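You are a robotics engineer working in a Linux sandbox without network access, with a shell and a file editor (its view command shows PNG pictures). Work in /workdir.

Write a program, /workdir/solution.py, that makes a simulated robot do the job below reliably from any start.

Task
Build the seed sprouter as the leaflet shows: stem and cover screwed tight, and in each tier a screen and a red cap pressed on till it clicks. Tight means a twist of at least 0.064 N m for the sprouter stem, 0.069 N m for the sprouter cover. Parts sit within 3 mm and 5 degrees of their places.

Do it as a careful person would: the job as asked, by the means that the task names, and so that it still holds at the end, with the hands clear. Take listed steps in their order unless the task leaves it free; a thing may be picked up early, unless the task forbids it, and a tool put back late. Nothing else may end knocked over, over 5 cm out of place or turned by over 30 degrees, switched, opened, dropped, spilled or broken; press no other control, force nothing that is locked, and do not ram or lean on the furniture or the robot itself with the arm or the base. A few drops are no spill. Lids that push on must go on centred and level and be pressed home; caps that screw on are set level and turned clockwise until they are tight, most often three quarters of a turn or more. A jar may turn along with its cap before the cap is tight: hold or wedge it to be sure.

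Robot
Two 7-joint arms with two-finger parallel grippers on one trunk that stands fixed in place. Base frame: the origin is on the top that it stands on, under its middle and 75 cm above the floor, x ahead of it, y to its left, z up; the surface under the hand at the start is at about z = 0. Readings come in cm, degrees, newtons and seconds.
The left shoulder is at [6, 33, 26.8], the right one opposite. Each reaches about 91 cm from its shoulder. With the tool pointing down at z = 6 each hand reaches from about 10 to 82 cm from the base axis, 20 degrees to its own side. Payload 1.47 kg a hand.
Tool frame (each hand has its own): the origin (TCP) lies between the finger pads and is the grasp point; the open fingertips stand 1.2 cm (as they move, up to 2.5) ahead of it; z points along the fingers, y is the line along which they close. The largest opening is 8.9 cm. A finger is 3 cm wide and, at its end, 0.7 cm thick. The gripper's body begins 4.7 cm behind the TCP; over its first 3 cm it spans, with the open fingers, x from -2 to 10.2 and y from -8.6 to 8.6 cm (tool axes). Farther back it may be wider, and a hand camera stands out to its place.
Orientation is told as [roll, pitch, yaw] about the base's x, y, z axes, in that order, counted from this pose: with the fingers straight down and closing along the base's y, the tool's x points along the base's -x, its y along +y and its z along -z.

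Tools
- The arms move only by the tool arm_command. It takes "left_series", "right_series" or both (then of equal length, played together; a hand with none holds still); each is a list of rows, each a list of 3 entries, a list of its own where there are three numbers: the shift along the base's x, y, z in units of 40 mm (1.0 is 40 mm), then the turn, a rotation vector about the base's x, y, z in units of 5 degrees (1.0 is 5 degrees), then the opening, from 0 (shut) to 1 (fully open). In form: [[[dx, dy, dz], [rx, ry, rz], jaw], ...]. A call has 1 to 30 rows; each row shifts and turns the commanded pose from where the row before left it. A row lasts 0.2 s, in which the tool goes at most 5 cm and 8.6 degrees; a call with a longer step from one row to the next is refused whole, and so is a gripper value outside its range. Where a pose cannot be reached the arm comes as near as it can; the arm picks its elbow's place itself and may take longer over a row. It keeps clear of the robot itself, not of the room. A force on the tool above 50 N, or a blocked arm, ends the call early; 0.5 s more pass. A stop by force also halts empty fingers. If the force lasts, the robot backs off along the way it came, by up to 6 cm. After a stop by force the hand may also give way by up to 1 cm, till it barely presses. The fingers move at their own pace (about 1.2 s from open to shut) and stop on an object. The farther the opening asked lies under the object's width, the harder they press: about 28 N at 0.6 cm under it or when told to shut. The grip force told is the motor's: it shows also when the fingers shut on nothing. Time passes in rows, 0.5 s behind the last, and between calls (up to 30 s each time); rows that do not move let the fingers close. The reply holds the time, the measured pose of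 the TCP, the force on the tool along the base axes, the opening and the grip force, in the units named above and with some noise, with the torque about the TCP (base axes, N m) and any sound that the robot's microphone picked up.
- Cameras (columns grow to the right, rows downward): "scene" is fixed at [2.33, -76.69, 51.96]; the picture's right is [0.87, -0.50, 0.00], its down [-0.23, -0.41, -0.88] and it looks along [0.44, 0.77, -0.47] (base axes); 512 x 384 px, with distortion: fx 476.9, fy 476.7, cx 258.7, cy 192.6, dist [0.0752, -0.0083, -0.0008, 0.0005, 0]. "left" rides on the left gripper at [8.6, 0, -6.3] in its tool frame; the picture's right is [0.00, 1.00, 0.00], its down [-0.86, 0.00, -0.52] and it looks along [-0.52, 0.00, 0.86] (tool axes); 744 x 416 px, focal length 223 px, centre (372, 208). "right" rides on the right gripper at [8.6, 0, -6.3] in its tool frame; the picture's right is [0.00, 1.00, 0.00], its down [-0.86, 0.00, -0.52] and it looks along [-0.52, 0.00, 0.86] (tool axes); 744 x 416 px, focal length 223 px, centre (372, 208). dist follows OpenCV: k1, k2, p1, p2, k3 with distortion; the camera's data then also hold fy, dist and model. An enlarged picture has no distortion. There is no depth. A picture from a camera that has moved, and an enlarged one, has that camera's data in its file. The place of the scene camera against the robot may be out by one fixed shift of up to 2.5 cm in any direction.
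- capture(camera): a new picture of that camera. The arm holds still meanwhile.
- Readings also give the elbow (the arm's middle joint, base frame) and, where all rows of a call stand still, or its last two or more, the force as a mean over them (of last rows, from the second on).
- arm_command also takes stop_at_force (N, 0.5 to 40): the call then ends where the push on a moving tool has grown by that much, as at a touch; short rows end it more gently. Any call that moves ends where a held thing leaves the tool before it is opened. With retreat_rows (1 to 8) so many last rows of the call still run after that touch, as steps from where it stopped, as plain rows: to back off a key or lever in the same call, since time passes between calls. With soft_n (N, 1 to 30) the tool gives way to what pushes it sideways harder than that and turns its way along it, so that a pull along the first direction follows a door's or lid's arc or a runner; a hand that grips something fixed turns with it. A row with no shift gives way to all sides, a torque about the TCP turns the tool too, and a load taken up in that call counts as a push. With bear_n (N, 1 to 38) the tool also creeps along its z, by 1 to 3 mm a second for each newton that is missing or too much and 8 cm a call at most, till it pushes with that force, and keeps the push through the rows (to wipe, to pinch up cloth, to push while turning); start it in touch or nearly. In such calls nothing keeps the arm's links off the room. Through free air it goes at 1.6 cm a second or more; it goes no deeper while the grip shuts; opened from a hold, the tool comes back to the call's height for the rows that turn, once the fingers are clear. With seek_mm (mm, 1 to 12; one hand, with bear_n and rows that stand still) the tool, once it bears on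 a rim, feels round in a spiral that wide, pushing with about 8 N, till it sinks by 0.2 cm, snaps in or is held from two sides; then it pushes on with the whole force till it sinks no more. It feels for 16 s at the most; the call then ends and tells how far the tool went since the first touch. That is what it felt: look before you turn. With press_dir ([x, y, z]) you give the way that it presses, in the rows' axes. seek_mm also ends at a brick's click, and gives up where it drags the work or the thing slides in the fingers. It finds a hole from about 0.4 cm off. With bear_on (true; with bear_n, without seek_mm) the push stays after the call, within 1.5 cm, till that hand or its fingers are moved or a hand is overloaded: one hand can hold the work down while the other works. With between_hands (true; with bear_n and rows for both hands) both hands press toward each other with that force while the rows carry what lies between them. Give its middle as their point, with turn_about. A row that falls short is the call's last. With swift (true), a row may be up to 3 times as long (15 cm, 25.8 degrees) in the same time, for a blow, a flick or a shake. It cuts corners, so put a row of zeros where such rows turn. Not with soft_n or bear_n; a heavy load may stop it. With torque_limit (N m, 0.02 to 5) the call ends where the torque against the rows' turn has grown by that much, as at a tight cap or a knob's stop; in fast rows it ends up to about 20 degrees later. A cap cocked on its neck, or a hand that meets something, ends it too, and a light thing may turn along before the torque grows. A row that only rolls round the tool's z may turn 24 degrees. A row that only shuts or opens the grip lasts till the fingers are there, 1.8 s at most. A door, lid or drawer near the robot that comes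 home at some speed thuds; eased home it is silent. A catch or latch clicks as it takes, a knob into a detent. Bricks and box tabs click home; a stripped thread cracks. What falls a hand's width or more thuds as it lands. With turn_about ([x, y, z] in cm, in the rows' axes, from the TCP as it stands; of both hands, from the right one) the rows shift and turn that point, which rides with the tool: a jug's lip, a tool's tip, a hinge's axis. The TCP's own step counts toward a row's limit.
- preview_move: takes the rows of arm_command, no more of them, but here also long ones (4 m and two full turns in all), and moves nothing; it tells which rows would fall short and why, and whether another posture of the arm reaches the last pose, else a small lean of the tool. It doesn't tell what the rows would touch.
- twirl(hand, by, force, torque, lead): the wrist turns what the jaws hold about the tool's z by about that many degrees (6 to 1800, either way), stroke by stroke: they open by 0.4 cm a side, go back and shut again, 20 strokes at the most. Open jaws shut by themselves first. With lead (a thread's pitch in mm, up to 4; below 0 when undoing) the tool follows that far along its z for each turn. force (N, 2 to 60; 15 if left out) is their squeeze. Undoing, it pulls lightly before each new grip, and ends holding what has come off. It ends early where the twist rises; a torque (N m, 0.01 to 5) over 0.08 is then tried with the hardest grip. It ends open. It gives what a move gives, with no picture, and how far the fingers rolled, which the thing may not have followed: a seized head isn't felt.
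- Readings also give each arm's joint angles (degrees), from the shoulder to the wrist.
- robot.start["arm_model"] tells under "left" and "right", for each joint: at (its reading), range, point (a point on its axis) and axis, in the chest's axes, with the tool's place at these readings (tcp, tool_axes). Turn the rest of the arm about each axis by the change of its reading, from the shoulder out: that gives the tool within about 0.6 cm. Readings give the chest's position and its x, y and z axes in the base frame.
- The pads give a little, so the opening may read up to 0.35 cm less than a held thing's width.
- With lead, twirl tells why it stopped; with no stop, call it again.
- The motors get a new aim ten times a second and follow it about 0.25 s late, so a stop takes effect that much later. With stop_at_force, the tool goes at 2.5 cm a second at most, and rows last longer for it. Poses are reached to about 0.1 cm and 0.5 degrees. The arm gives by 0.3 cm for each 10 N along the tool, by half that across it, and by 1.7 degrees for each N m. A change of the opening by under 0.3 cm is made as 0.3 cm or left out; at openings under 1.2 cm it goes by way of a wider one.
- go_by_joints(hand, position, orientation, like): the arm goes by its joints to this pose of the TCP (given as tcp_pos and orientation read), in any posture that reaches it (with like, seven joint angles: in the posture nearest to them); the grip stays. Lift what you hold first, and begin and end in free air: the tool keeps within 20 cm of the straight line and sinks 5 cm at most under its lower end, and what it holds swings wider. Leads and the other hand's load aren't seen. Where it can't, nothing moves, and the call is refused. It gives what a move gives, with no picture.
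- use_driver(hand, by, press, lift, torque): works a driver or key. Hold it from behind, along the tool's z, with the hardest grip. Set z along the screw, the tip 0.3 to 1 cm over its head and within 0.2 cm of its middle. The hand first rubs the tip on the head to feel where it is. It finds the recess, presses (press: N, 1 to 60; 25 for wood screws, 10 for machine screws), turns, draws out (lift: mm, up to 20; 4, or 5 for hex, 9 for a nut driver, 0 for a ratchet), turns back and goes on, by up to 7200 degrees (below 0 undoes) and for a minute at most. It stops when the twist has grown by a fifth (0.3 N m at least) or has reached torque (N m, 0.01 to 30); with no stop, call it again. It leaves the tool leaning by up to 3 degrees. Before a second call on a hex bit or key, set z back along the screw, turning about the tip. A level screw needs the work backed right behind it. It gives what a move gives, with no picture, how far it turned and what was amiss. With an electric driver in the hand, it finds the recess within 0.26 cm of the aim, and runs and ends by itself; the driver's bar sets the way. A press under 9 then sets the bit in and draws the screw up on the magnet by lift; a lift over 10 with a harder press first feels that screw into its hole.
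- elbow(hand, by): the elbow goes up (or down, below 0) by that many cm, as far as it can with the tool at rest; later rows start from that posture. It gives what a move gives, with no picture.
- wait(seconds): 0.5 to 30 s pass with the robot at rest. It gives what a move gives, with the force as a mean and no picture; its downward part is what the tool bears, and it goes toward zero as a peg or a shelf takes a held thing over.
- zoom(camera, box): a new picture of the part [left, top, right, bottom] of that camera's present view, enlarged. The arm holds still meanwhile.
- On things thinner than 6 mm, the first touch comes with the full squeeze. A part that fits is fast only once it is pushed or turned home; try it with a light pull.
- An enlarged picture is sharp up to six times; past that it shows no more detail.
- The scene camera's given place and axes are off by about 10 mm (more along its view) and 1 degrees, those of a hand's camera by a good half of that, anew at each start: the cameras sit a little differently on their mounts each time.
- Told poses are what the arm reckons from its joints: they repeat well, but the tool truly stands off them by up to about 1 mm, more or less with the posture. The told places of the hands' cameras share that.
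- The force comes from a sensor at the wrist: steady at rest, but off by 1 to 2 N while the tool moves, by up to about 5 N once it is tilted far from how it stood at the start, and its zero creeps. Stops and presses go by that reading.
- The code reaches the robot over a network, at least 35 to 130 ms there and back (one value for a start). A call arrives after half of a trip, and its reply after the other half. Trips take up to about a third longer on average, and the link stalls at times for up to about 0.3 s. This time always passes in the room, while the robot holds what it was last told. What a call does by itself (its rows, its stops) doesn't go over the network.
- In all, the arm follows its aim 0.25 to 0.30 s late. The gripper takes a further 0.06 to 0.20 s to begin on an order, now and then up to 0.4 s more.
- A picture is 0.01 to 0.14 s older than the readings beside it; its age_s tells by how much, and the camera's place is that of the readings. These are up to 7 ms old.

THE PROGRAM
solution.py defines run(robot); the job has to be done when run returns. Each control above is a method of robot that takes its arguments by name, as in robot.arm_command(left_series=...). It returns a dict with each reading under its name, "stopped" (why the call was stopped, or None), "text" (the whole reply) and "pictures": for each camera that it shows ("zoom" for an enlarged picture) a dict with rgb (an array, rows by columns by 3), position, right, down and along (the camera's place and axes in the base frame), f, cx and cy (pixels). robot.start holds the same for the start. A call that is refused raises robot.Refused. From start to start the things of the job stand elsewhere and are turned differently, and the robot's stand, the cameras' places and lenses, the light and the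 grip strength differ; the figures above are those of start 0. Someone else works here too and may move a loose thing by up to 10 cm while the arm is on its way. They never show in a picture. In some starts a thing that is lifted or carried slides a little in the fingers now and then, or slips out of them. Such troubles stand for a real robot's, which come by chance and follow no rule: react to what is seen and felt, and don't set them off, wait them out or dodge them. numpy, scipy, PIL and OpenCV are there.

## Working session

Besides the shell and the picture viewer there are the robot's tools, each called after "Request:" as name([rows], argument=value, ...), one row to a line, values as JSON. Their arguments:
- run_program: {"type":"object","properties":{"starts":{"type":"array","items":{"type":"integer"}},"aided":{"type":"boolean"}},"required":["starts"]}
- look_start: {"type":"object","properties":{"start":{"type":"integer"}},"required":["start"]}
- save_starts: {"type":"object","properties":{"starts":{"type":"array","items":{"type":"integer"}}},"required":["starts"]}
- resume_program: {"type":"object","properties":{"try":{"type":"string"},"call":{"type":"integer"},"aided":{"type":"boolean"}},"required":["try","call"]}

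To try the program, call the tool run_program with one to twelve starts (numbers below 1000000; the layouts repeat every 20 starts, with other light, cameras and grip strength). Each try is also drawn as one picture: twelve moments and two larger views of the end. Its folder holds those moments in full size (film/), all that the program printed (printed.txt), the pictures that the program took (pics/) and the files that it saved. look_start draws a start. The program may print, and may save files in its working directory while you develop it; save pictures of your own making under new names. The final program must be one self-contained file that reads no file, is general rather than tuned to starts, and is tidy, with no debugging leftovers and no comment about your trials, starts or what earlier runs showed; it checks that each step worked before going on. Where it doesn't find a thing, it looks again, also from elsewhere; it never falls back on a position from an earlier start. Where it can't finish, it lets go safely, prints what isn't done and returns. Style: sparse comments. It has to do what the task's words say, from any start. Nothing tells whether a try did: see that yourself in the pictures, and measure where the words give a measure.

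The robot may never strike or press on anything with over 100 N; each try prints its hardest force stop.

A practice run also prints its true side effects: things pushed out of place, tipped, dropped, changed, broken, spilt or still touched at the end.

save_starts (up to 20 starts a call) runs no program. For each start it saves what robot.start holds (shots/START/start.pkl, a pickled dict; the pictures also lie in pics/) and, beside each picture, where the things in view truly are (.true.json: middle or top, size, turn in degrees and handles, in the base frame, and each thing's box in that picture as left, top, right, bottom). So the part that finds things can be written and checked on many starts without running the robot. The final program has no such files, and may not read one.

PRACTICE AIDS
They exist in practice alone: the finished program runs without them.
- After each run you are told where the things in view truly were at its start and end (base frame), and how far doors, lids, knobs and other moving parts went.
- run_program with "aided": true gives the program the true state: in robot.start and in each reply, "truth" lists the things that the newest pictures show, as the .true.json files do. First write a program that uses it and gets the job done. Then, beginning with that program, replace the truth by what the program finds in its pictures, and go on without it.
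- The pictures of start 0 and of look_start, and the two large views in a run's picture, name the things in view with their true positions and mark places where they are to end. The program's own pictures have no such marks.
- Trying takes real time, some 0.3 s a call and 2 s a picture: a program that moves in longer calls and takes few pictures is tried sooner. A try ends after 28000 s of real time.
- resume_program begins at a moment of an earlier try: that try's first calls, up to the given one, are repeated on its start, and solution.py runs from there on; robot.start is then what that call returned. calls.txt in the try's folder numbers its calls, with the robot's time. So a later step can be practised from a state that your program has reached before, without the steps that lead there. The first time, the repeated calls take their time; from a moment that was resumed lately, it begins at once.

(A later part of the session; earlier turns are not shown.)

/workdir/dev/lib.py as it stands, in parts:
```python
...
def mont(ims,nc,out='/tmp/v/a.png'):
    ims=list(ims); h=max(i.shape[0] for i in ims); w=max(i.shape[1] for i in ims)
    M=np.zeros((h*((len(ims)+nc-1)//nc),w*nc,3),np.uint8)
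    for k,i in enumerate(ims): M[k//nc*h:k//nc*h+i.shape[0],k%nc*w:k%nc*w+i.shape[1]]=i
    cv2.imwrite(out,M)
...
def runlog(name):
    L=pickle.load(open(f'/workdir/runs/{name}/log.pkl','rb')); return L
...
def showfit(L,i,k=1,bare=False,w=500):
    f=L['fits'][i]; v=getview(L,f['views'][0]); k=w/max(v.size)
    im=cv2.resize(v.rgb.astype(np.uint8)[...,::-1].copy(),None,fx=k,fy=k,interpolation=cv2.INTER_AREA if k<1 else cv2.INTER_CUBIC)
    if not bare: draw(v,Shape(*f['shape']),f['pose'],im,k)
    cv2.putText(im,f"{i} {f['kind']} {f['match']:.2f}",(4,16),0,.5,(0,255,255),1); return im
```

Request:
run_program(starts=[55,54,57,58], aided=true)

```text
start 55: the program ran to its end; ended at 1444 s after 631 calls; force stops 0; side effects: none; picture: runs/033_start55/film.png
truly, at the start (base frame, cm): sprouter tier middle [45.7, 15.2, 2.4], turned -96.0 degrees; seed screen middle [50.5, -16.0, 2.0], turned 0.0 degrees; sprouter tier middle [44.0, 31.2, 2.4], turned 147.0 degrees; seed screen middle [44.2, -28.1, 2.0], turned 3.0 degrees; sprouter tier middle [28.9, 32.3, 2.4], turned -88.0 degrees; seed screen middle [26.2, -31.7, 2.0], turned -84.0 degrees; sprouter stem middle [49.5, 0.0, 6.0], turned -90.0 degrees; siphon cap middle [25.1, -1.6, 1.7], turned 164.0 degrees; siphon cap middle [29.5, -23.8, 1.7], turned 32.0 degrees; siphon cap middle [54.7, -23.6, 1.7], turned -29.0 degrees; sprouter cover middle [25.2, 16.8, 2.5], turned -126.0 degrees; sprouter base middle [35.0, 0.0, 3.0], turned -90.0 degrees; sprouter work board middle [40.0, 0.0, 1.1], turned -90.0 degrees; sprouter leaflet middle [67.6, -4.3, 13.3], turned -90.0 degrees; orange t-shirt middle [73.6, 29.3, 3.2], its own corners (two of the hem, then the upper outer ends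) [[75.0, 21.1, 0.2], [73.2, 27.9, 0.2], [83.9, 33.9, 0.1], [66.1, 23.6, 0.1]], the middle of its top edge [76.1, 37.0, 0.6], 19% lying open
truly, at the end (base frame, cm): sprouter tier middle [35.0, -0.5, 5.4], turned -93.0 degrees; seed screen middle [35.1, -0.5, 5.3], turned -93.0 degrees; sprouter tier middle [35.1, -0.6, 8.4], turned -92.0 degrees; seed screen middle [35.0, -0.6, 8.3], turned -91.0 degrees; sprouter tier middle [35.0, -0.5, 11.4], turned -88.0 degrees; seed screen middle [35.0, -0.5, 11.3], turned -87.0 degrees; sprouter stem middle [35.1, -0.5, 9.0], turned -136.0 degrees; siphon cap middle [31.4, -0.3, 5.5], turned -119.0 degrees; siphon cap middle [31.5, -0.4, 8.5], turned -12.0 degrees; siphon cap middle [31.4, -0.7, 11.5], turned 12.0 degrees; sprouter cover middle [35.1, -0.5, 14.5], turned -88.0 degrees
Looking again: the screen's spigot or hole does not show.
The cap is not home yet.
The tier is not home yet.
The sprouter is built.
calls 631 pics 121 cpu 59 t 1444.1

start 54: the program ran to its end; ended at 1237 s after 563 calls; force stops 0; side effects: none; picture: runs/033_start54/film.png
truly, at the start (base frame, cm): sprouter tier middle [47.5, 15.5, 2.4], turned -90.0 degrees; seed screen middle [47.5, -15.0, 2.0], turned -90.0 degrees; sprouter tier middle [47.5, 30.0, 2.4], turned -90.0 degrees; seed screen middle [45.9, -32.0, 2.0], turned -3.0 degrees; sprouter tier middle [32.0, 31.9, 2.4], turned 51.0 degrees; seed screen middle [26.2, -29.0, 2.0], turned 65.0 degrees; sprouter stem middle [49.5, 0.0, 6.0], turned -90.0 degrees; siphon cap middle [21.4, -10.9, 0.8], turned 77.0 degrees; siphon cap middle [21.1, -1.6, 0.8], turned -94.0 degrees; siphon cap middle [38.7, -20.1, 1.7], turned 117.0 degrees;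 sprouter cover middle [32.5, 15.5, 2.5], turned -90.0 degrees; sprouter leaflet middle [67.3, -4.2, 13.3], turned -89.0 degrees; sprouter work board middle [40.0, 0.0, 1.1], turned -90.0 degrees; sprouter base middle [35.0, 0.0, 3.0], turned -90.0 degrees
truly, at the end (base frame, cm): sprouter tier middle [35.2, 0.0, 5.4], turned -90.0 degrees; seed screen middle [35.2, 0.0, 5.3], turned -91.0 degrees; sprouter tier middle [35.2, 0.0, 11.4], turned -90.0 degrees; seed screen middle [35.1, 0.0, 11.3], turned -90.0 degrees; sprouter tier middle [35.2, 0.0, 8.4], turned -92.0 degrees; seed screen middle [35.1, 0.1, 8.3], turned -92.0 degrees; sprouter stem middle [35.1, 0.0, 9.0], turned -55.0 degrees; siphon cap middle [31.6, 0.1, 8.5], turned -23.0 degrees; siphon cap middle [31.6, 0.0, 5.5], turned 0.0 degrees; siphon cap middle [31.6, 0.0, 11.5], turned -9.0 degrees; sprouter cover middle [35.1, 0.0, 14.5], turned -105.0 degrees
Looking again: the screen's spigot or hole does not show.
The screen is not home yet.
The sprouter is built.
calls 563 pics 114 cpu 61 t 1237.3

start 57: the program ran to its end; ended at 1136 s after 524 calls; force stops 0; side effects: none; picture: runs/033_start57/film.png
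truly, at the start (base frame, cm): sprouter tier middle [49.2, 15.4, 2.4], turned -168.0 degrees; seed screen middle [49.8, -9.9, 2.0], turned 94.0 degrees; sprouter tier middle [54.3, 32.9, 2.4], turned 177.0 degrees; seed screen middle [48.1, -31.5, 2.0], turned 134.0 degrees; sprouter tier middle [34.3, 32.1, 2.4], turned 163.0 degrees; seed screen middle [21.2, -2.8, 1.6], turned -76.0 degrees; sprouter stem middle [49.5, 0.0, 6.0], turned -90.0 degrees; siphon cap middle [32.3, -22.5, 1.7], turned 129.0 degrees; siphon cap middle [21.5, -22.2, 0.8], turned 142.0 degrees; siphon cap middle [41.4, -10.6, 1.7], turned 130.0 degrees; sprouter cover middle [20.6, 16.4, 2.1], turned -173.0 degrees; sprouter leaflet middle [67.5, -4.0, 13.3], turned -90.0 degrees; sprouter base middle [35.0, 0.0, 3.0], turned -90.0 degrees; sprouter work board middle [40.0, 0.0, 1.1], turned -90.0 degrees
truly, at the end (base frame, cm): sprouter tier middle [35.2, -0.3, 5.4], turned -92.0 degrees; seed screen middle [35.3, -0.4, 8.3], turned -87.0 degrees; sprouter tier middle [35.2, -0.4, 11.4], turned -89.0 degrees; seed screen middle [35.2, -0.4, 11.3], turned -89.0 degrees; sprouter tier middle [35.2, -0.3, 8.4], turned -87.0 degrees; seed screen middle [35.2, -0.4, 5.3], turned -91.0 degrees; sprouter stem middle [35.2, -0.3, 9.0], turned -49.0 degrees; siphon cap middle [31.7, -0.5, 8.5], turned 7.0 degrees; siphon cap middle [31.6, -0.4, 11.5], turned -112.0 degrees; siphon cap middle [31.6, -0.3, 5.5], turned -7.0 degrees; sprouter cover middle [35.2, -0.3, 14.5], turned 77.0 degrees
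The sprouter is built.
calls 524 pics 98 cpu 47 t 1136.3

start 58: the program ran to its end; ended at 1234 s after 568 calls; force stops 0; side effects: none; picture: runs/033_start58/film.png
truly, at the start (base frame, cm): sprouter tier middle [47.5, 15.5, 2.4], turned -90.0 degrees; seed screen middle [47.5, -15.0, 2.0], turned -90.0 degrees; sprouter tier middle [52.0, 34.0, 2.4], turned 141.0 degrees; seed screen middle [47.5, -28.5, 2.0], turned -90.0 degrees; sprouter tier middle [35.5, 33.7, 2.4], turned -105.0 degrees; seed screen middle [33.0, -28.5, 2.0], turned -90.0 degrees; sprouter stem middle [49.5, 0.0, 6.0], turned -90.0 degrees; siphon cap middle [23.6, -29.9, 0.8], turned 109.0 degrees; siphon cap middle [26.4, -14.9, 1.7], turned 150.0 degrees; siphon cap middle [39.8, -11.2, 1.7], turned -152.0 degrees; sprouter cover middle [19.8, 6.7, 2.0], turned 3.0 degrees; sprouter base middle [35.0, 0.0, 3.0], turned -90.0 degrees; sprouter work board middle [40.0, 0.0, 1.1], turned -90.0 degrees; sprouter leaflet middle [67.5, -4.0, 13.3], turned -90.0 degrees; orange t-shirt middle [73.6, 29.3, 3.2], its own corners (two of the hem, then the upper outer ends) [[75.0, 21.1, 0.2], [73.2, 27.9, 0.2], [83.9, 33.9, 0.1], [66.1, 23.6, 0.1]], the middle of its top edge [76.1, 37.0, 0.6], 19% lying open
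truly, at the end (base frame, cm): sprouter tier middle [35.2, -0.3, 5.4], turned -90.0 degrees; seed screen middle [35.3, -0.3, 5.3], turned -89.0 degrees; sprouter tier middle [35.2, -0.3, 11.4], turned -88.0 degrees; seed screen middle [35.3, -0.2, 11.3], turned -88.0 degrees; sprouter tier middle [35.2, -0.3, 8.4], turned -91.0 degrees; seed screen middle [35.1, -0.2, 8.3], turned -91.0 degrees; sprouter stem middle [35.2, -0.3, 9.0], turned -133.0 degrees; siphon cap middle [31.6, -0.4, 11.5], turned -8.0 degrees; siphon cap middle [31.6, -0.2, 8.5], turned 9.0 degrees; siphon cap middle [31.6, -0.3, 5.5], turned -26.0 degrees; sprouter cover middle [35.2, -0.3, 14.5], turned 45.0 degrees
The cap is not home yet.
Looking again: the fingers did not close on the cap.
The sprouter is built.
calls 568 pics 110 cpu 58 t 1233.7
```

```bash
cd /workdir; for s in 55 54 58; do echo == $s; grep -n "TROUBLE\|find_mark\|== add\|== insert\|heard\|in_hand" runs/033_start$s/dev.txt | cut -c1-200 | grep -B3 -A3 "TROUBLE" ; done
```

```text
== 55
316: 272  605.0   -> find_mark tier v 55 dir 181.4
318: 274  611.0 FIT 47 in_hand screen v [56] m 0.46 d [ 0.38 -0.09 -0.36] turn 1.8 err [-0.25  0.1   0.57] true [35.8, -0.2, 15.8] yaw -86.0 tilt 7
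319: 274  611.0   -> find_mark None
320: 274  611.0 TROUBLE insert the screen's spigot or hole does not show
347: 298  669.7   -> find_mark screen v 63 dir 2.2
353: 302  682.9   -> find_mark screen v 64 dir 2.2
358: 306  690.0 == insert right
== 54
433: 365  785.0   -> find_mark tier v 75 dir 180.9
435: 367  790.7 FIT 66 in_hand screen v [76] m 0.76 d [ 0.33 -0.1  -0.43] turn 3.4 err [ 0.04 -0.05  0.04] true [35.3, 0.0, 16.3] yaw -87.0 tilt 4
436: 367  790.7   -> find_mark None
437: 367  790.7 TROUBLE insert the screen's spigot or hole does not show
464: 391  851.5   -> find_mark screen v 83 dir 92.7
470: 395  861.6   -> find_mark screen v 84 dir 92.7
475: 399  868.4 == insert right
== 58
449: 377  807.2   -> find_mark screen v 78 dir 181.3
462: 387  823.2   -> find_mark screen v 80 dir 182.2
463: 387  823.2 == add cap
476: 399  847.2 TROUBLE pick the fingers did not close on the cap
535: 456  979.6 == insert left
542: 462  993.0   -> find_mark tier v 95 dir 181.4
543: 463  993.0 FIT 77 in_hand cap v [96] m 0.81 d [ 0.05 -0.06 -0.17] turn 0.9 err [ 0.03 -0.    0.02] true [31.6, -0.2, 14.8] yaw -8.0 tilt 1
```

```bash
cd /workdir; grep -n "TROUBLE\|find_mark\|== add\|== on_stack\|== insert\|FIT.*on_stack" runs/033_start55/dev.txt | cut -c1-190 | sed -n 5,100p
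```

```text
110: 104  219.5 == add tier
114: 107  225.4   -> find_mark tier v 24 dir 173.8
120: 111  237.4   -> find_mark tier v 25 dir 173.7
125: 115  244.9 == insert left
132: 121  256.5   -> find_mark tier v 27 dir 180.0
138: 126  271.8 == on_stack tier left
143: 131  277.6 FIT 23 on_stack tier v [29] m 0.33 d [-0.   -0.01 -0.05] turn 0.3 err [ 0.04  0.03 -0.05] true [35.1, 0.0, 5.4] yaw -90.0 tilt 0
144: 131  277.6   -> find_mark tier v 29 dir 180.3
145: 131  277.6 == add screen
149: 134  283.9   -> find_mark screen v 30 dir 270.3
156: 139  299.3   -> find_mark screen v 31 dir 270.2
161: 143  306.3 == insert left
166: 147  313.8   -> find_mark tier v 32 dir 180.4
169: 149  319.8   -> find_mark screen v 33 dir 180.8
175: 154  335.0 == on_stack screen left
180: 159  340.9 FIT 29 on_stack screen v [35] m 0.79 d [ 0.05  0.   -0.  ] turn 0.4 err [0.   0.05 0.  ] true [35.2, 0.0, 5.3] yaw -90.0 tilt 0
181: 159  340.9 FIT 30 on_stack screen v [35] m 0.79 d [ 0.05  0.   -1.29] turn 0.4 err [0.   0.05 0.01] true [35.2, 0.0, 5.3] yaw -90.0 tilt 0
182: 159  340.9   -> find_mark screen v 35 dir 181.1
183: 159  340.9 == add cap
233: 206  461.5 == insert right
240: 212  477.0   -> find_mark tier v 43 dir 180.2
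254: 224  499.7 == on_stack cap right
259: 229  506.2 FIT 37 on_stack cap v [46] m 0.85 d [-0.   -0.05  0.12] turn 0.2 err [ 0.05 -0.06  0.12] true [31.5, 0.0, 5.5] yaw -115.0 tilt 0
260: 229  506.2 == add tier
265: 233  514.2   -> find_mark tier v 47 dir 57.4
271: 237  525.6   -> find_mark tier v 48 dir 57.0
276: 241  533.2 == insert left
283: 247  549.6   -> find_mark tier v 50 dir 181.2
289: 252  562.4 == on_stack tier left
294: 257  568.4 FIT 43 on_stack tier v [52] m 0.50 d [-0.05 -0.03 -0.02] turn 1.0 err [-0.01  0.03 -0.01] true [35.1, 0.0, 8.4] yaw -89.0 tilt 0
295: 257  568.4   -> find_mark tier v 52 dir 181.3
296: 257  568.4 == add screen
300: 260  575.0   -> find_mark screen v 53 dir 273.6
306: 264  587.0   -> find_mark screen v 54 dir 273.2
311: 268  594.1 == insert right
316: 272  605.0   -> find_mark tier v 55 dir 181.4
319: 274  611.0   -> find_mark None
320: 274  611.0 TROUBLE insert the screen's spigot or hole does not show
338: 291  647.8 == on_stack screen
342: 295  661.9 FIT 49 on_stack screen v [62] m 0.35 d [-0.23 -0.05  0.19] turn 1.5 err [-0.25  0.    3.17] true [35.2, 0.0, 5.3] yaw -89.0 tilt 0
343: 295  661.9 FIT 50 on_stack screen v [62] m 0.35 d [ 0.05 -0.04 -0.33] turn 1.2 err [ 0.01 -0.02  3.95] true [35.2, 0.0, 5.3] yaw -89.0 tilt 0
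347: 298  669.7   -> find_mark screen v 63 dir 2.2
353: 302  682.9   -> find_mark screen v 64 dir 2.2
358: 306  690.0 == insert right
363: 310  699.8   -> find_mark tier v 65 dir 181.4
366: 312  705.8   -> find_mark screen v 66 dir 180.5
372: 317  718.9 == on_stack screen right
377: 322  723.6 FIT 56 on_stack screen v [68] m 0.85 d [ 0.01 -0.1   0.02] turn 0.6 err [ 0.05  0.01 -0.03] true [35.1, -0.1, 8.3] yaw -88.0 tilt 0
378: 322  723.6 FIT 57 on_stack screen v [68] m 0.84 d [ 0.   -0.1  -1.27] turn 0.3 err [ 0.03 -0.   -0.02] true [35.1, -0.1, 8.3] yaw -88.0 tilt 0
379: 322  723.6   -> find_mark screen v 68 dir 182.0
380: 322  723.6 == add cap
428: 367  834.8 == insert left
435: 373  850.0   -> find_mark tier v 76 dir 181.4
445: 381  880.9 == on_stack cap left
450: 386  887.0 FIT 64 on_stack cap v [79] m 0.90 d [0.02 0.36 0.13] turn 0.4 err [ 0.1  -0.05  0.17] true [31.4, 0.1, 8.5] yaw -11.0 tilt 0
461: 394  905.6 == on_stack cap left
466: 399  911.8 FIT 66 on_stack cap v [81] m 0.90 d [0.02 0.09 0.1 ] turn 0.4 err [ 0.04 -0.06  0.14] true [31.4, -0.2, 8.5] yaw -11.0 tilt 0
467: 399  911.8 == add tier
470: 401  915.1   -> find_mark tier v 82 dir 182.5
476: 405  925.7   -> find_mark tier v 83 dir 182.6
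481: 409  933.2 == insert left
488: 415  945.7   -> find_mark tier v 85 dir 179.9
494: 420  956.6 == on_stack tier left
499: 425  961.9 FIT 72 on_stack tier v [87] m 0.63 d [0.04 0.01 0.04] turn 0.5 err [ 0.01 -0.01 -0.04] true [35.1, -0.2, 11.4] yaw -83.0 tilt 0
500: 425  961.9   -> find_mark tier v 87 dir 187.7
506: 429  970.2   -> find_mark tier v 88 dir 187.1
511: 433  977.8 == insert left
518: 439  989.1   -> find_mark tier v 90 dir 180.2
523: 443  998.8 == on_stack tier left
528: 448 1004.6 FIT 77 on_stack tier v [92] m 0.66 d [-0.01  0.02 -0.11] turn 0.3 err [ 0.06  0.04 -0.05] true [35.0, -0.3, 11.4] yaw -88.0 tilt 0
529: 448 1004.6   -> find_mark tier v 92 dir 181.5
530: 448 1004.6 == add screen
535: 452 1013.8   -> find_mark screen v 93 dir 185.7
541: 456 1024.5   -> find_mark screen v 94 dir 185.9
546: 460 1031.5 == insert right
551: 464 1039.5   -> find_mark tier v 95 dir 181.8
554: 466 1045.5   -> find_mark screen v 96 dir 181.5
559: 470 1055.4 == on_stack screen right
564: 475 1060.4 FIT 83 on_stack screen v [98] m 0.89 d [-0.01  0.01  0.03] turn 0.4 err [ 0.05 -0.03 -0.01] true [35.0, -0.3, 11.3] yaw -88.0 tilt 0
565: 475 1060.4 FIT 84 on_stack screen v [98] m 0.89 d [-0.01  0.01 -1.26] turn 0.4 err [ 0.05 -0.03 -0.  ] true [35.0, -0.3, 11.3] yaw -88.0 tilt 0
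566: 475 1060.4   -> find_mark screen v 98 dir 181.7
567: 475 1060.4 == add cap
615: 520 1169.6 == insert left
622: 526 1183.4   -> find_mark tier v 106 dir 181.6
632: 534 1214.3 == on_stack cap left
637: 539 1220.2 FIT 91 on_stack cap v [109] m 0.91 d [-0.   -0.07  0.11] turn 0.3 err [0.07 0.07 0.07] true [31.3, -0.6, 11.5] yaw 12.0 tilt 0
638: 539 1220.2 == add cover
650: 549 1243.2 == insert left
718: 615 1409.9 == on_stack cover left
722: 619 1416.9 FIT 96 on_stack cover v [116] m 0.84 d [ 0.08 -0.06  0.08] turn 0.3 err [-0.01  0.05 -0.01] true [35.1, -0.5, 14.5] yaw -88.0 tilt 0
```

```bash
cd /workdir; grep -h YAWS runs/033*/dev.txt | cut -c1-220; sed -n 481,500p runs/033_start55/dev.txt | cut -c1-230; python3 - <<'E'
exec(open('/workdir/dev/lib.py').read())
ims=[]
L=runlog('033_start55'); ims+=[showfit(L,47,w=450)]; 
for i,f in enumerate(L['fits']):
    if 'in_hand' in f['who'] and f['kind']=='screen' and i!=47: ims.append(showfit(L,i,w=450)); break
L=runlog('033_start54'); ims+=[showfit(L,66,w=450),showfit(L,66,w=450,bare=True)]
mont(ims,2)
E
```

```text
  53   99.2 YAWS before [('tier', -90.0, 2.4), ('tier', -90.0, 2.4), ('tier', 51.0, 2.4), ('stem', -55.0, 9.3), ('base', -90.0, 3.0)]
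  93  194.3 YAWS after [('tier', -90.0, 2.4), ('tier', -90.0, 2.4), ('tier', 51.0, 2.4), ('stem', -55.0, 9.0), ('base', -90.0, 3.0)]
 491 1062.2 YAWS before [('tier', -90.0, 5.4), ('tier', -90.0, 11.4), ('tier', -92.0, 8.4), ('cover', -49.0, 15.1), ('base', -90.0, 3.0)]
 545 1201.6 YAWS after [('tier', -90.0, 5.4), ('tier', -90.0, 11.4), ('tier', -92.0, 8.4), ('cover', -105.0, 14.5), ('base', -90.0, 3.0)]
  54  109.3 YAWS before [('tier', -96.0, 2.4), ('tier', 147.0, 2.4), ('tier', -88.0, 2.4), ('stem', -131.0, 9.3), ('base', -90.0, 3.0)]
  97  210.1 YAWS after [('tier', -96.0, 2.4), ('tier', 147.0, 2.4), ('tier', -88.0, 2.4), ('stem', -131.0, 9.0), ('base', -90.0, 3.0)]
 558 1260.4 YAWS before [('tier', -93.0, 5.4), ('tier', -92.0, 8.4), ('tier', -87.0, 11.4), ('cover', -85.0, 15.1), ('base', -94.0, 3.0)]
 613 1406.4 YAWS after [('tier', -93.0, 5.4), ('tier', -92.0, 8.4), ('tier', -88.0, 11.4), ('cover', -88.0, 14.5), ('base', -94.0, 3.0)]
  53  103.8 YAWS before [('tier', -168.0, 2.4), ('tier', 177.0, 2.4), ('tier', 163.0, 2.4), ('stem', -49.0, 9.3), ('base', -90.0, 3.0)]
 104  211.3 YAWS after [('tier', -168.0, 2.4), ('tier', 177.0, 2.4), ('tier', 163.0, 2.4), ('stem', -49.0, 9.0), ('base', -90.0, 3.0)]
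 454  950.9 YAWS before [('tier', -91.0, 5.4), ('tier', -89.0, 11.4), ('tier', -87.0, 8.4), ('cover', -132.0, 15.1), ('base', -90.0, 3.0)]
 506 1099.0 YAWS after [('tier', -92.0, 5.4), ('tier', -89.0, 11.4), ('tier', -87.0, 8.4), ('cover', 77.0, 14.5), ('base', -90.0, 3.0)]
  55  107.5 YAWS before [('tier', -90.0, 2.4), ('tier', 141.0, 2.4), ('tier', -105.0, 2.4), ('stem', -131.0, 9.3), ('base', -90.0, 3.0)]
  98  211.9 YAWS after [('tier', -90.0, 2.4), ('tier', 141.0, 2.4), ('tier', -105.0, 2.4), ('stem', -131.0, 9.0), ('base', -90.0, 3.0)]
 493 1054.8 YAWS before [('tier', -90.0, 5.4), ('tier', -88.0, 11.4), ('tier', -91.0, 8.4), ('cover', 48.0, 15.1), ('base', -92.0, 3.0)]
 550 1199.7 YAWS after [('tier', -90.0, 5.4), ('tier', -88.0, 11.4), ('tier', -91.0, 8.4), ('cover', 45.0, 14.5), ('base', -92.0, 3.0)]
 409  933.2 == insert left
 410  935.5   l arm_c 8  [29.48 33.48 22.98] [ 0.  29.3 62.7] F [-0.4 -0.3 -0.4] w 2.3
 411  937.4   l go_by 0  [41.42 10.69 22.96] [ 0.  29.  60.1] F [-0.2 -0.4 -0.2] w 2.3 q [  40.   -6.  -21.  126.   28.   68. -114.]
 412  939.8   l arm_c 3 {'stop_at_force': 7} [41.43 10.79 19.15] [ 0.1 29.  60.2] F [ 0.1 -0.6 -0.2] w 2.3
 413  939.8 FIT 69 sight_stack stack v [84] m 0.49 d [ 0.09  0.14 -0.01] turn 0.5 err [ 0.1  -0.01  0.03] true [35.0, -0.2, 3.0] yaw -93.0 tilt 0
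 414  945.7   l arm_c 7 {'stop_at_force': 7} [35.72  0.81 19.11] [ 0.1 29.  60.2] F [-0.2 -0.7 -0.4] w 2.3
 415  945.7 FIT 70 in_hand tier v [85] m 0.73 d [0.01 0.01 0.03] turn 0.3 err [ 0.06  0.06 -0.07] true [35.0, -0.4, 17.2] yaw -90.0 tilt 0
 415  945.7   -> find_mark tier v 85 dir 179.9
 416  947.0   l arm_c 2  [35.75  0.83 19.11] [ 0.1 29.  60.2] F [-0.2 -0.6 -0.5] w 2.3
 417  950.6   l arm_c 24 {'stop_at_force': 6} [35.74  0.83 16.12] [ 0.1 28.9 60.2] F [-0.4  0.7  0.2] w 2.3 >> TOUCH15
 418  953.7   l arm_c 12 {'stop_at_force': 11} [35.73  0.87 13.63] [ 0.2 28.9 60.2] F [-0.5  2.9  1.1] w 2.3
 419  955.0   l arm_c 1  [35.77  0.74 13.63] [ 0.1 28.9 60.2] F [-0.3 -0.4  0.3] w 3.58
 420  956.6   l arm_c 5  [35.74  0.74 16.64] [ 0.1 28.9 60.2] F [-0.1 -0.6  0.2] w 3.58
 420  956.6 == on_stack tier left
 421  958.1   l arm_c 4  [35.74  0.82 23.02] [ 0.1 28.9 60.2] F [-0.2 -0.3  0.1] w 3.58
 422  960.2   l go_by 0  [33.8   1.5  22.93] [ -0.1  22.1 120. ] F [-0.4 -0.7  0.2] w 3.58 q [  9. -29.  36. 146.  35.  41. -38.]
 423  961.9   l arm_c 1  [33.79  1.48 22.95] [ -0.2  22.1 119.9] F [-0.4 -0.6  0.3] w 8.9
 424  961.9 FIT 71 sight_stack stack v [86] m 0.44 d [ 0.03 -0.   -0.1 ] turn 0.2 err [ 0.08 -0.05 -0.07] true [35.0, -0.2, 3.0] yaw -93.0 tilt 0
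 425  961.9 FIT 72 on_stack tier v [87] m 0.63 d [0.04 0.01 0.04] turn 0.5 err [ 0.01 -0.01 -0.04] true [35.1, -0.2, 11.4] yaw -83.0 tilt 0
 425  961.9   -> find_mark tier v 87 dir 187.7
```

View /tmp/v/a.png

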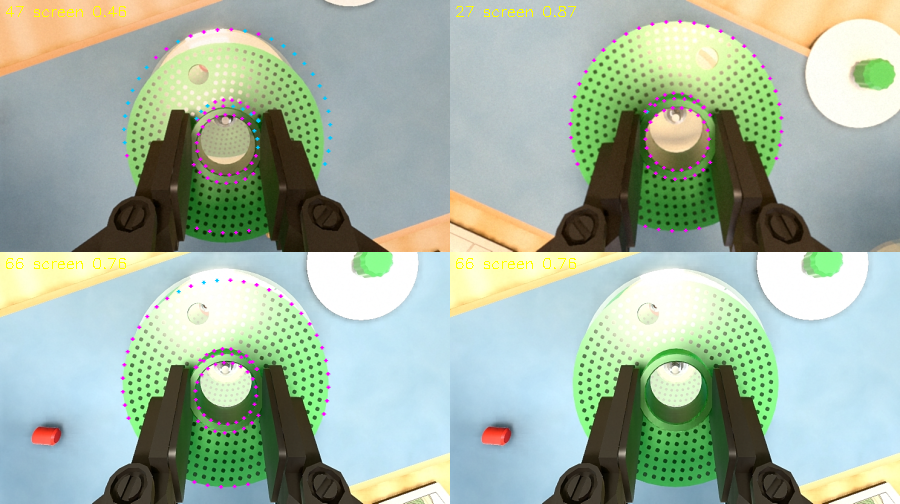

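```bash
cd /workdir; cat dev/drift.py; python3 - <<'E'
import re,glob
for d in sorted(glob.glob('runs/033*')+glob.glob('runs/02[16]*')):
    last=None; out=[]; ctx=''
    for l in open(d+'/dev.txt'):
        m=re.search(r'== (add \w+)',l)
        if m: ctx=m.group(1)[4:]
        m=re.search(r'^\s*(\d+).*sight_stack stack.*true \[([-\d.]+), ([-\d.]+), [\d.]+\] yaw ([-\d.]+)',l)
        if m:
            cur=m.groups()[1:]
            if last is None or cur[2]!=last[2] or abs(float(cur[0])-float(last[0]))+abs(float(cur[1])-float(last[1]))>0.15:
                out.append(f"{m.group(1)}:{ctx} {cur[0]},{cur[1]} {cur[2][:-2]}"); last=cur
    print(d[5:],' | '.join(out))
E
sed -n 428,466p runs/033_start55/dev.txt | cut -c1-210
```

```text
import pickle,sys,glob,numpy as np
for r in sorted(glob.glob(f'/workdir/runs/{sys.argv[1]}_*')):
    try: L=pickle.load(open(r+'/log.pkl','rb'))
    except Exception: continue
    last=None; out=[]
    for v in L['views']:
        for t in v['truth'] or []:
            if t['name']=='sprouter base':
                c=tuple(t['centre'][:2])+(t['yaw'],)
                if c!=last: out.append(f"{v['call']}:{[w for w in v['who'] if w not in ('look','zoom')][-1]}({c[0]},{c[1]},{c[2]:.0f})"); last=c
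    print(r.split('/')[-1],' '.join(out))
021_start14 127:tier 35.1,0.2 -90
021_start19 126:tier 35.1,0.0 -90 | 367:tier 35.2,-0.1 -91
021_start24 132:tier 30.0,0.1 -90 | 146:tier 29.3,0.4 -93 | 366:tier 29.4,0.3 -93
021_start29 127:tier 35.1,0.1 -90 | 389:tier 35.3,0.1 -90
021_start33 141:tier 35.2,-0.2 -90 | 489:cap 35.3,-0.3 -90 | 761:cover 28.9,-5.8 116
021_start46 127:tier 35.1,0.1 -90
026_start27 115:tier 35.1,0.0 -90
026_start31 114:tier 35.1,0.1 -90
026_start38 125:tier 35.1,-0.1 -90
033_start54 114:tier 35.1,-0.1 -90
033_start55 119:tier 35.1,0.0 -90 | 385:cap 35.0,-0.2 -93 | 538:cap 35.0,-0.4 -94
033_start57 126:tier 35.1,-0.1 -90
033_start58 120:tier 35.1,0.0 -90 | 320:cap 35.1,-0.1 -92
 367  834.8 == insert left
 368  836.0   r arm_c 3  [ 50.06 -16.91  22.84] [ -0.1 -45.   90. ] F [0.5 0.5 0.3] w 2.72
 369  838.0   r go_by 0  [ 24.96 -54.95  35.  ] [-0.3 -0.2 90. ] F [0.2 0.6 0.5] w 2.72 q [-48. -36.  -1. 129.  -0.  87.  41.]
 370  840.7   l arm_c 6  [50.04  1.47 23.02] [  0.1 -45.2 -90.1] F [-0.5 -0.3 -0.2] w 1.6
 371  845.8   l go_by 0  [31.96 -0.09 22.95] [-0.1  0.   1.4] F [-0.4 -0.3 -0.3] w 1.6 q [  54.   -9.   -2.  127.   -0.   62. -126.]
 372  850.0   l arm_c 6 {'stop_at_force': 7} [31.91 -0.07 14.52] [-0.1  0.   1.5] F [-0.4 -0.3  0.1] w 1.6
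 373  850.0 FIT 61 sight_stack stack v [76] m 0.57 d [0.01 0.07 0.02] turn 0.1 err [ 0.04 -0.02 -0.02] true [35.1, 0.1, 3.0] yaw -90.0 tilt 0
 373  850.0   -> find_mark tier v 76 dir 181.4
 374  850.0 FIT 62 in_hand cap v [77] m 0.79 d [ 0.05 -0.01 -0.13] turn 1.0 err [ 0.07  0.02 -0.01] true [31.5, -0.1, 11.8] yaw -11.0 tilt 1
 375  851.7   l arm_c 2  [31.81 -0.06 14.66] [ 0.5 -1.   1.5] F [-0.2 -0.4  0.1] w 1.6
 376  856.3   l arm_c 30 {'stop_at_force': 6} [31.87 -0.11 12.14] [ 0.5 -1.   1.5] F [-0.5 -0.2  0. ] w 1.6 >> TOUCH20
 377  858.2   l arm_c 14 {'stop_at_force': 11} [31.9  -0.16 12.15] [ 0.5 -1.   1.5] F [-0.3 -0.6  0. ] w 1.6 >> TOUCH6
 378  875.8   l arm_c 6 {'bear_n': 8, 'seek_mm': 3} [31.85 -0.03 11.36] [ 0.4 -0.6  1.4] F [-3.6 -0.7  9.6] w 1.6 T [ 0.08  0.13 -0.04] >> the left tool went since the first touch: [-0.05, 0.13, -0.02]
 378  875.8 == click_cap left
 379  878.2   l arm_c 12 {'stop_at_force': 20} [31.83 -0.02 11.25] [ 0.2 -0.6  1.3] F [-1.  -1.6  1. ] w 1.6 >> heard: snap | TOUCH9
 380  879.2   l arm_c 1  [31.83  0.21 11.26] [ 0.6 -0.8  1.3] F [-0.5 -0.4  0.2] w 2.18
 381  880.9   l arm_c 5  [31.81  0.19 14.24] [ 0.6 -0.8  1.3] F [-0.3 -0.4  0. ] w 2.18
 381  880.9 == on_stack cap left
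 382  882.6   l arm_c 5  [31.79  0.21 23.01] [ 0.6 -0.8  1.3] F [-0.2 -0.3  0.1] w 2.18
 383  885.2   l go_by 0  [30.55  1.36 22.94] [ -0.1  21.8 120.1] F [-0.2 -0.5  0.1] w 2.18 q [ 11. -35.  38. 149.  38.  44. -37.]
 384  887.0   l arm_c 1  [30.55  1.35 22.95] [ -0.1  21.8 120. ] F [-0.3 -0.7 -0.1] w 8.9
 385  887.0 FIT 63 sight_stack stack v [78] m 0.56 d [-0.04 -0.3   0.05] turn 0.1 err [ 0.09 -0.01  0.03] true [35.0, -0.2, 3.0] yaw -93.0 tilt 0
 386  887.0 FIT 64 on_stack cap v [79] m 0.90 d [0.02 0.36 0.13] turn 0.4 err [ 0.1  -0.05  0.17] true [31.4, 0.1, 8.5] yaw -11.0 tilt 0
 386  887.0 == take_hold cap
 387  890.3   l go_by 0  [31.94  0.03 22.98] [0.2 0.1 1.3] F [-0.2 -0.6 -0.1] w 8.9 q [  58.   -9.   -6.  127.   -1.   63. -126.]
 388  892.2   l arm_c 1  [31.93  0.04 22.97] [0.2 0.1 1.4] F [-0.3 -0.6  0.1] w 2.24
 389  896.5   l arm_c 6 {'stop_at_force': 7} [31.92  0.05 14.21] [0.2 0.1 1.4] F [-0.5 -0.5  0.2] w 2.24
 390  899.6   l arm_c 12 {'stop_at_force': 7} [31.93  0.03 11.23] [0.2 0.1 1.4] F [-0.2 -0.7  0.3] w 2.24
 391  900.9   l arm_c 1  [31.93  0.03 11.24] [0.2 0.1 1.5] F [-0.2 -0.9  0.3] w 1.6
 392  902.3   l arm_c 4  [31.89 -0.2  11.24] [0.2 0.1 1.5] F [0.3 0.3 0.2] w 1.6
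 392  902.3 == click_cap left
 393  904.0   l arm_c 1  [31.89 -0.2  11.24] [0.2 0.1 1.5] F [-0.5 -0.5  0.2] w 2.18
 394  905.6   l arm_c 5  [31.91 -0.24 14.29] [0.2 0.1 1.4] F [-0.2 -0.5  0. ] w 2.18
 394  905.6 == on_stack cap left
 395  907.3   l arm_c 5  [31.89 -0.25 23.  ] [ 0.  -0.1  1.4] F [-0.3 -0.7 -0.2] w 2.18
 396  909.9   l go_by 0  [30.44  1.14 23.  ] [  0.1  21.9 120.1] F [-0.3 -0.5  0.2] w 2.21 q [ 14. -34.  36. 149.  36.  43. -35.]
 397  911.8   l arm_c 1  [30.44  1.12 23.02] [  0.1  21.9 120. ] F [-0.5 -0.6  0.1] w 8.83
 398  911.8 FIT 65 sight_stack stack v [80] m 0.52 d [-0.08 -0.22  0.01] turn 0.9 err [ 0.01 -0.21  0.04] true [35.0, -0.2, 3.0] yaw -93.0 tilt 0
 399  911.8 FIT 66 on_stack cap v [81] m 0.90 d [0.02 0.09 0.1 ] turn 0.4 err [ 0.04 -0.06  0.14] true [31.4, -0.2, 8.5] yaw -11.0 tilt 0
```

```bash
cd /workdir; awk '$1>=303 && $1<=321' runs/033_start58/dev.txt | cut -c1-200;  awk '$1>=392 && $1<=399' runs/033_start58/dev.txt | cut -c1-200; cat > dev/release.py <<'E'
import re,glob,sys,numpy as np
np.set_printoptions(precision=2,suppress=True)
vec=lambda s:np.array([float(x) for x in s.split()])
kind=sys.argv[1]
for pat in sys.argv[2:]:
  for d in sorted(glob.glob(f'/workdir/runs/{pat}/dev.txt')):
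    Ls=open(d).read().split('\n')
    for i,l in enumerate(Ls):
        if f'in_hand {kind}' in l:
            seg=[]
            for k in Ls[i+1:i+30]:
                if '== on_stack' in k or 'TROUBLE' in k: break
                m=re.search(r'arm_c \d+ .*?\[([^\]]*)\] \[([^\]]*)\] F \[([^\]]*)\] w ([\d.]+)(.*)',k)
                if m: seg.append((vec(m.group(1)),vec(m.group(3)),float(m.group(4)),m.group(5)))
            r=next((j for j,s in enumerate(seg) if s[2]>seg[0][2]+.4),None)
            y=next((re.search(r'true (\[.*?\]) yaw ([-\d.]+)',k) for k in Ls[i+1:i+40] if f'on_stack {kind} v' in k),None)
            y0=re.search(r'yaw ([-\d.]+)',l)
            if r and y and y0:
                print(d.split('/')[-2],l.split()[0],'z',seg[r][0][2],'n',r,'F',(seg[r-1][1]-seg[0][1]),'drift',(seg[r-1][0]-seg[0][0])[:2],'spring',(seg[r][0]-seg[r-1][0])[:2],'yaw',y0.group(1),y.group(2))
E
python3 dev/release.py tier '033*' '026*' '030*'
```

```text
 303  643.9   r arm_c 3  [ 49.98 -16.92  22.88] [  0.1 -45.   89.9] F [-1.7  0.7  0.5] w 2.73
 304  646.4   r go_by 0  [ 25.08 -54.97  34.95] [-0.1  0.  90. ] F [-0.5  0.2  0.5] w 2.73 q [-48. -36.  -1. 129.  -0.  87.  41.]
 305  648.2   l arm_c 6  [50.    1.32 23.07] [  0.1 -45.  -90.1] F [-0.6 -0.8  0.4] w 1.61
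 306  653.2   l go_by 0  [32.1   0.19 22.97] [-0.1 -0.2 -0.7] F [ 0.3  0.2 -0.2] w 1.56 q [  60.  -10.   -8.  127.   -2.   62. -128.]
 307  657.2   l arm_c 6 {'stop_at_force': 7} [32.05  0.16 14.86] [-0.1 -0.2 -0.6] F [ 0.2  0.2 -0.1] w 1.56
 308  657.2 FIT 53 sight_stack stack v [63] m 0.61 d [-0.12 -0.1  -0.29] turn 0.4 err [-0.01 -0.03 -0.03] true [35.2, 0.0, 3.0] yaw -90.0 tilt 0
 308  657.2   -> find_mark tier v 63 dir 179.6
 309  657.2 FIT 54 in_hand cap v [64] m 0.82 d [ 0.01 -0.07 -0.25] turn 0.5 err [ 0.08 -0.11  0.01] true [31.6, 0.2, 12.0] yaw 9.0 tilt 0
 310  658.7   l arm_c 2  [32.05  0.04 14.89] [-0.1 -0.2 -0.6] F [ 0.5 -0.1 -0.1] w 1.56
 311  663.3   l arm_c 30 {'stop_at_force': 6} [32.03  0.01 12.28] [-0.2 -0.6 -0.6] F [ 0.2  0.4 -0.1] w 1.56 >> TOUCH20
 312  664.9   l arm_c 14 {'stop_at_force': 11} [32.06 -0.01 12.27] [-0.2 -0.6 -0.6] F [ 0.4  0.2 -0.3] w 1.56 >> TOUCH5
 313  682.5   l arm_c 6 {'bear_n': 8, 'seek_mm': 3} [31.85  0.27 11.5 ] [-0.6 -0.6 -0.7] F [-0.4 -2.4  9.4] w 1.56 T [-0.05  0.12  0.01] >> the left tool went since the first touch: [-0.17, 0.28, -0.0
 313  682.5 == click_cap left
 314  684.9   l arm_c 12 {'stop_at_force': 20} [31.91  0.23 11.3 ] [-0.6 -0.6 -0.7] F [0.1 1.1 1.3] w 1.56 >> heard: snap | TOUCH9
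 315  685.8   l arm_c 1  [31.91  0.23 11.28] [-0.6 -0.6 -0.7] F [ 0.3  0.2 -0.2] w 2.16
 316  687.4   l arm_c 5  [31.89  0.23 14.28] [-0.6 -0.6 -0.7] F [ 0.   0.3 -0.2] w 2.2
 316  687.4 == on_stack cap left
 317  689.0   l arm_c 5  [31.95  0.26 22.98] [-0.6 -0.6 -0.7] F [ 0.1  0.4 -0.3] w 2.16
 318  691.5   l go_by 0  [30.34  1.73 22.96] [  0.1  22.  120.1] F [ 0.  -0.2  0.4] w 2.16 q [ 12. -36.  37. 149.  38.  44. -37.]
 319  693.5   l arm_c 1  [30.33  1.69 22.98] [  0.1  22.  120.1] F [0.  0.  0.3] w 8.89
 320  693.5 FIT 55 sight_stack stack v [65] m 0.57 d [-0.16 -0.01 -0.02] turn 0.5 err [-0.03  0.04 -0.05] true [35.1, -0.1, 3.0] yaw -92.0 tilt 0
 321  693.5 FIT 56 on_stack cap v [66] m 0.91 d [0.03 0.25 0.13] turn 0.1 err [ 0.02 -0.02  0.08] true [31.5, 0.2, 8.5] yaw 9.0 tilt 0
 321  693.5 == take_hold cap
 392  830.7   r go_by 0  [ 25.15 -29.82  22.99] [   0.2    0.2 -175.2] F [-0.7  0.5  0.9] w 8.89 q [  9. -62.   0. 161.   0.  81.   4.]
 393  832.5   r arm_c 1  [ 25.16 -29.82  22.99] [   0.2    0.1 -175.2] F [-0.6  0.4  1. ] w 2.79
 394  840.6   r arm_c 10 {'stop_at_force': 7} [ 25.16 -29.83   6.8 ] [   0.2    0.1 -175.2] F [-0.8  0.3  1.1] w 2.79
 395  840.6 FIT 72 pick cap v [83] m 0.66 d [0.13 0.11 0.09] turn 1.5 err [0.29 0.06 0.27] true [23.6, -29.9, 0.8] yaw 109.0 tilt 90
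 396  841.7   r arm_c 2  [ 25.38 -29.74   6.94] [   0.1    0.2 -176.7] F [-0.9  0.2  0.9] w 2.79
 397  844.7   r arm_c 12 {'stop_at_force': 7} [ 25.36 -29.74   3.93] [   0.1    0.1 -176.6] F [-0.5  0.6  0.7] w 2.79
 398  845.9   r arm_c 1  [ 25.36 -29.74   3.93] [   0.1    0.1 -176.6] F [-0.5  0.5  1.2] w 0.0
 399  847.2   r arm_c 1  [ 25.36 -29.74   3.92] [   0.1    0.1 -176.6] F [-0.5  0.5  0.9] w 2.79
 399  847.2 TROUBLE pick the fingers did not close on the cap
 399  847.2 == clear_hands
033_start54 116 z 7.63 n 3 F [0.3 0.1 0. ] drift [ 0.06 -0.03] spring [0. 0.] yaw -90.0 -89.0
033_start54 212 z 10.81 n 3 F [ 0.3 -0.4  0.1] drift [0.05 0.  ] spring [0. 0.] yaw -90.0 -89.0
033_start54 341 z 13.64 n 2 F [ 0.1 -1.5  0.1] drift [-0.01 -0.03] spring [0.   0.02] yaw -90.0 -89.0
033_start55 121 z 7.88 n 3 F [0.1 0.3 0. ] drift [0.   0.05] spring [0.01 0.  ] yaw -90.0 -90.0
033_start55 247 z 11.24 n 3 F [ 0.2  0.2 -0.5] drift [0.03 0.  ] spring [0. 0.] yaw -88.0 -89.0
033_start55 415 z 13.63 n 3 F [-0.3  3.5  1.6] drift [-0.02  0.04] spring [ 0.04 -0.13] yaw -90.0 -83.0
033_start55 439 z 13.54 n 2 F [ 0.2 -0.3  0.2] drift [0.   0.05] spring [0. 0.] yaw -89.0 -88.0
033_start57 128 z 7.53 n 3 F [ 0.1 -0.2  0.3] drift [-0.03 -0.07] spring [0.   0.01] yaw -91.0 -92.0
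033_start57 226 z 10.71 n 3 F [-0.4  0.2 -0.1] drift [0.07 0.  ] spring [0.   0.01] yaw -90.0 -88.0
033_start57 330 z 13.56 n 2 F [-0.3  0.3 -0.2] drift [-0.09 -0.01] spring [0. 0.] yaw -90.0 -90.0
033_start58 122 z 7.69 n 3 F [0.2 0.1 0. ] drift [-0.02 -0.02] spring [0. 0.] yaw -90.0 -89.0
033_start58 219 z 10.62 n 3 F [0.  0.2 0.1] drift [-0.05 -0.01] spring [0. 0.] yaw -91.0 -91.0
033_start58 350 z 13.67 n 2 F [-0.1  0.1  0.4] drift [-0.02 -0.02] spring [0. 0.] yaw -89.0 -88.0
026_start27 117 z 7.63 n 3 F [-0.3  0.3  0.3] drift [-0.06 -0.04] spring [ 0.01 -0.01] yaw -90.0 -89.0
026_start27 235 z 10.62 n 3 F [-0.3 -0.2  0.2] drift [-0.07  0.03] spring [ 0.   -0.03] yaw -86.0 -89.0
026_start27 359 z 13.61 n 2 F [-0.2 -0.1  0. ] drift [ 0.  -0.1] spring [0.01 0.  ] yaw -89.0 -89.0
026_start31 116 z 7.74 n 3 F [ 0.2 -0.1  0. ] drift [-0.02  0.02] spring [0. 0.] yaw -90.0 -90.0
026_start31 234 z 10.8 n 3 F [ 0.  -0.4  0.2] drift [0.   0.02] spring [0. 0.] yaw -89.0 -88.0
026_start31 334 z 13.58 n 2 F [ 0.  -1.  -0.5] drift [-0.07  0.02] spring [0. 0.] yaw -91.0 -91.0
026_start38 127 z 7.91 n 3 F [-0.1  0.  -0.1] drift [-0.02 -0.03] spring [0. 0.] yaw -90.0 -90.0
026_start38 230 z 10.77 n 3 F [-0.4 -0.9 -0.1] drift [-0.06  0.03] spring [ 0.01 -0.02] yaw -90.0 -91.0
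026_start38 352 z 13.62 n 2 F [-1.8 -1.7  0.5] drift [-0.12 -0.02] spring [0.03 0.02] yaw -89.0 -88.0
030_start54 113 z 7.92 n 3 F [ 0.2 -0.2  0.1] drift [0.04 0.  ] spring [0. 0.] yaw -90.0 -89.0
030_start54 357 z 10.82 n 3 F [-0.2 -0.1  0.1] drift [0.07 0.  ] spring [0. 0.] yaw -88.0 -90.0
030_start54 567 z 13.58 n 2 F [-0.2 -2.2  0.9] drift [ 0.   -0.01] spring [0.01 0.05] yaw -90.0 -89.0
030_start55 119 z 7.89 n 3 F [-0.3 -0.2  0.2] drift [ 0.05 -0.03] spring [0. 0.] yaw -90.0 -90.0
030_start56 129 z 7.86 n 3 F [-0.2  0.1 -0.3] drift [-0.1   0.03] spring [0.01 0.  ] yaw -89.0 -88.0
```

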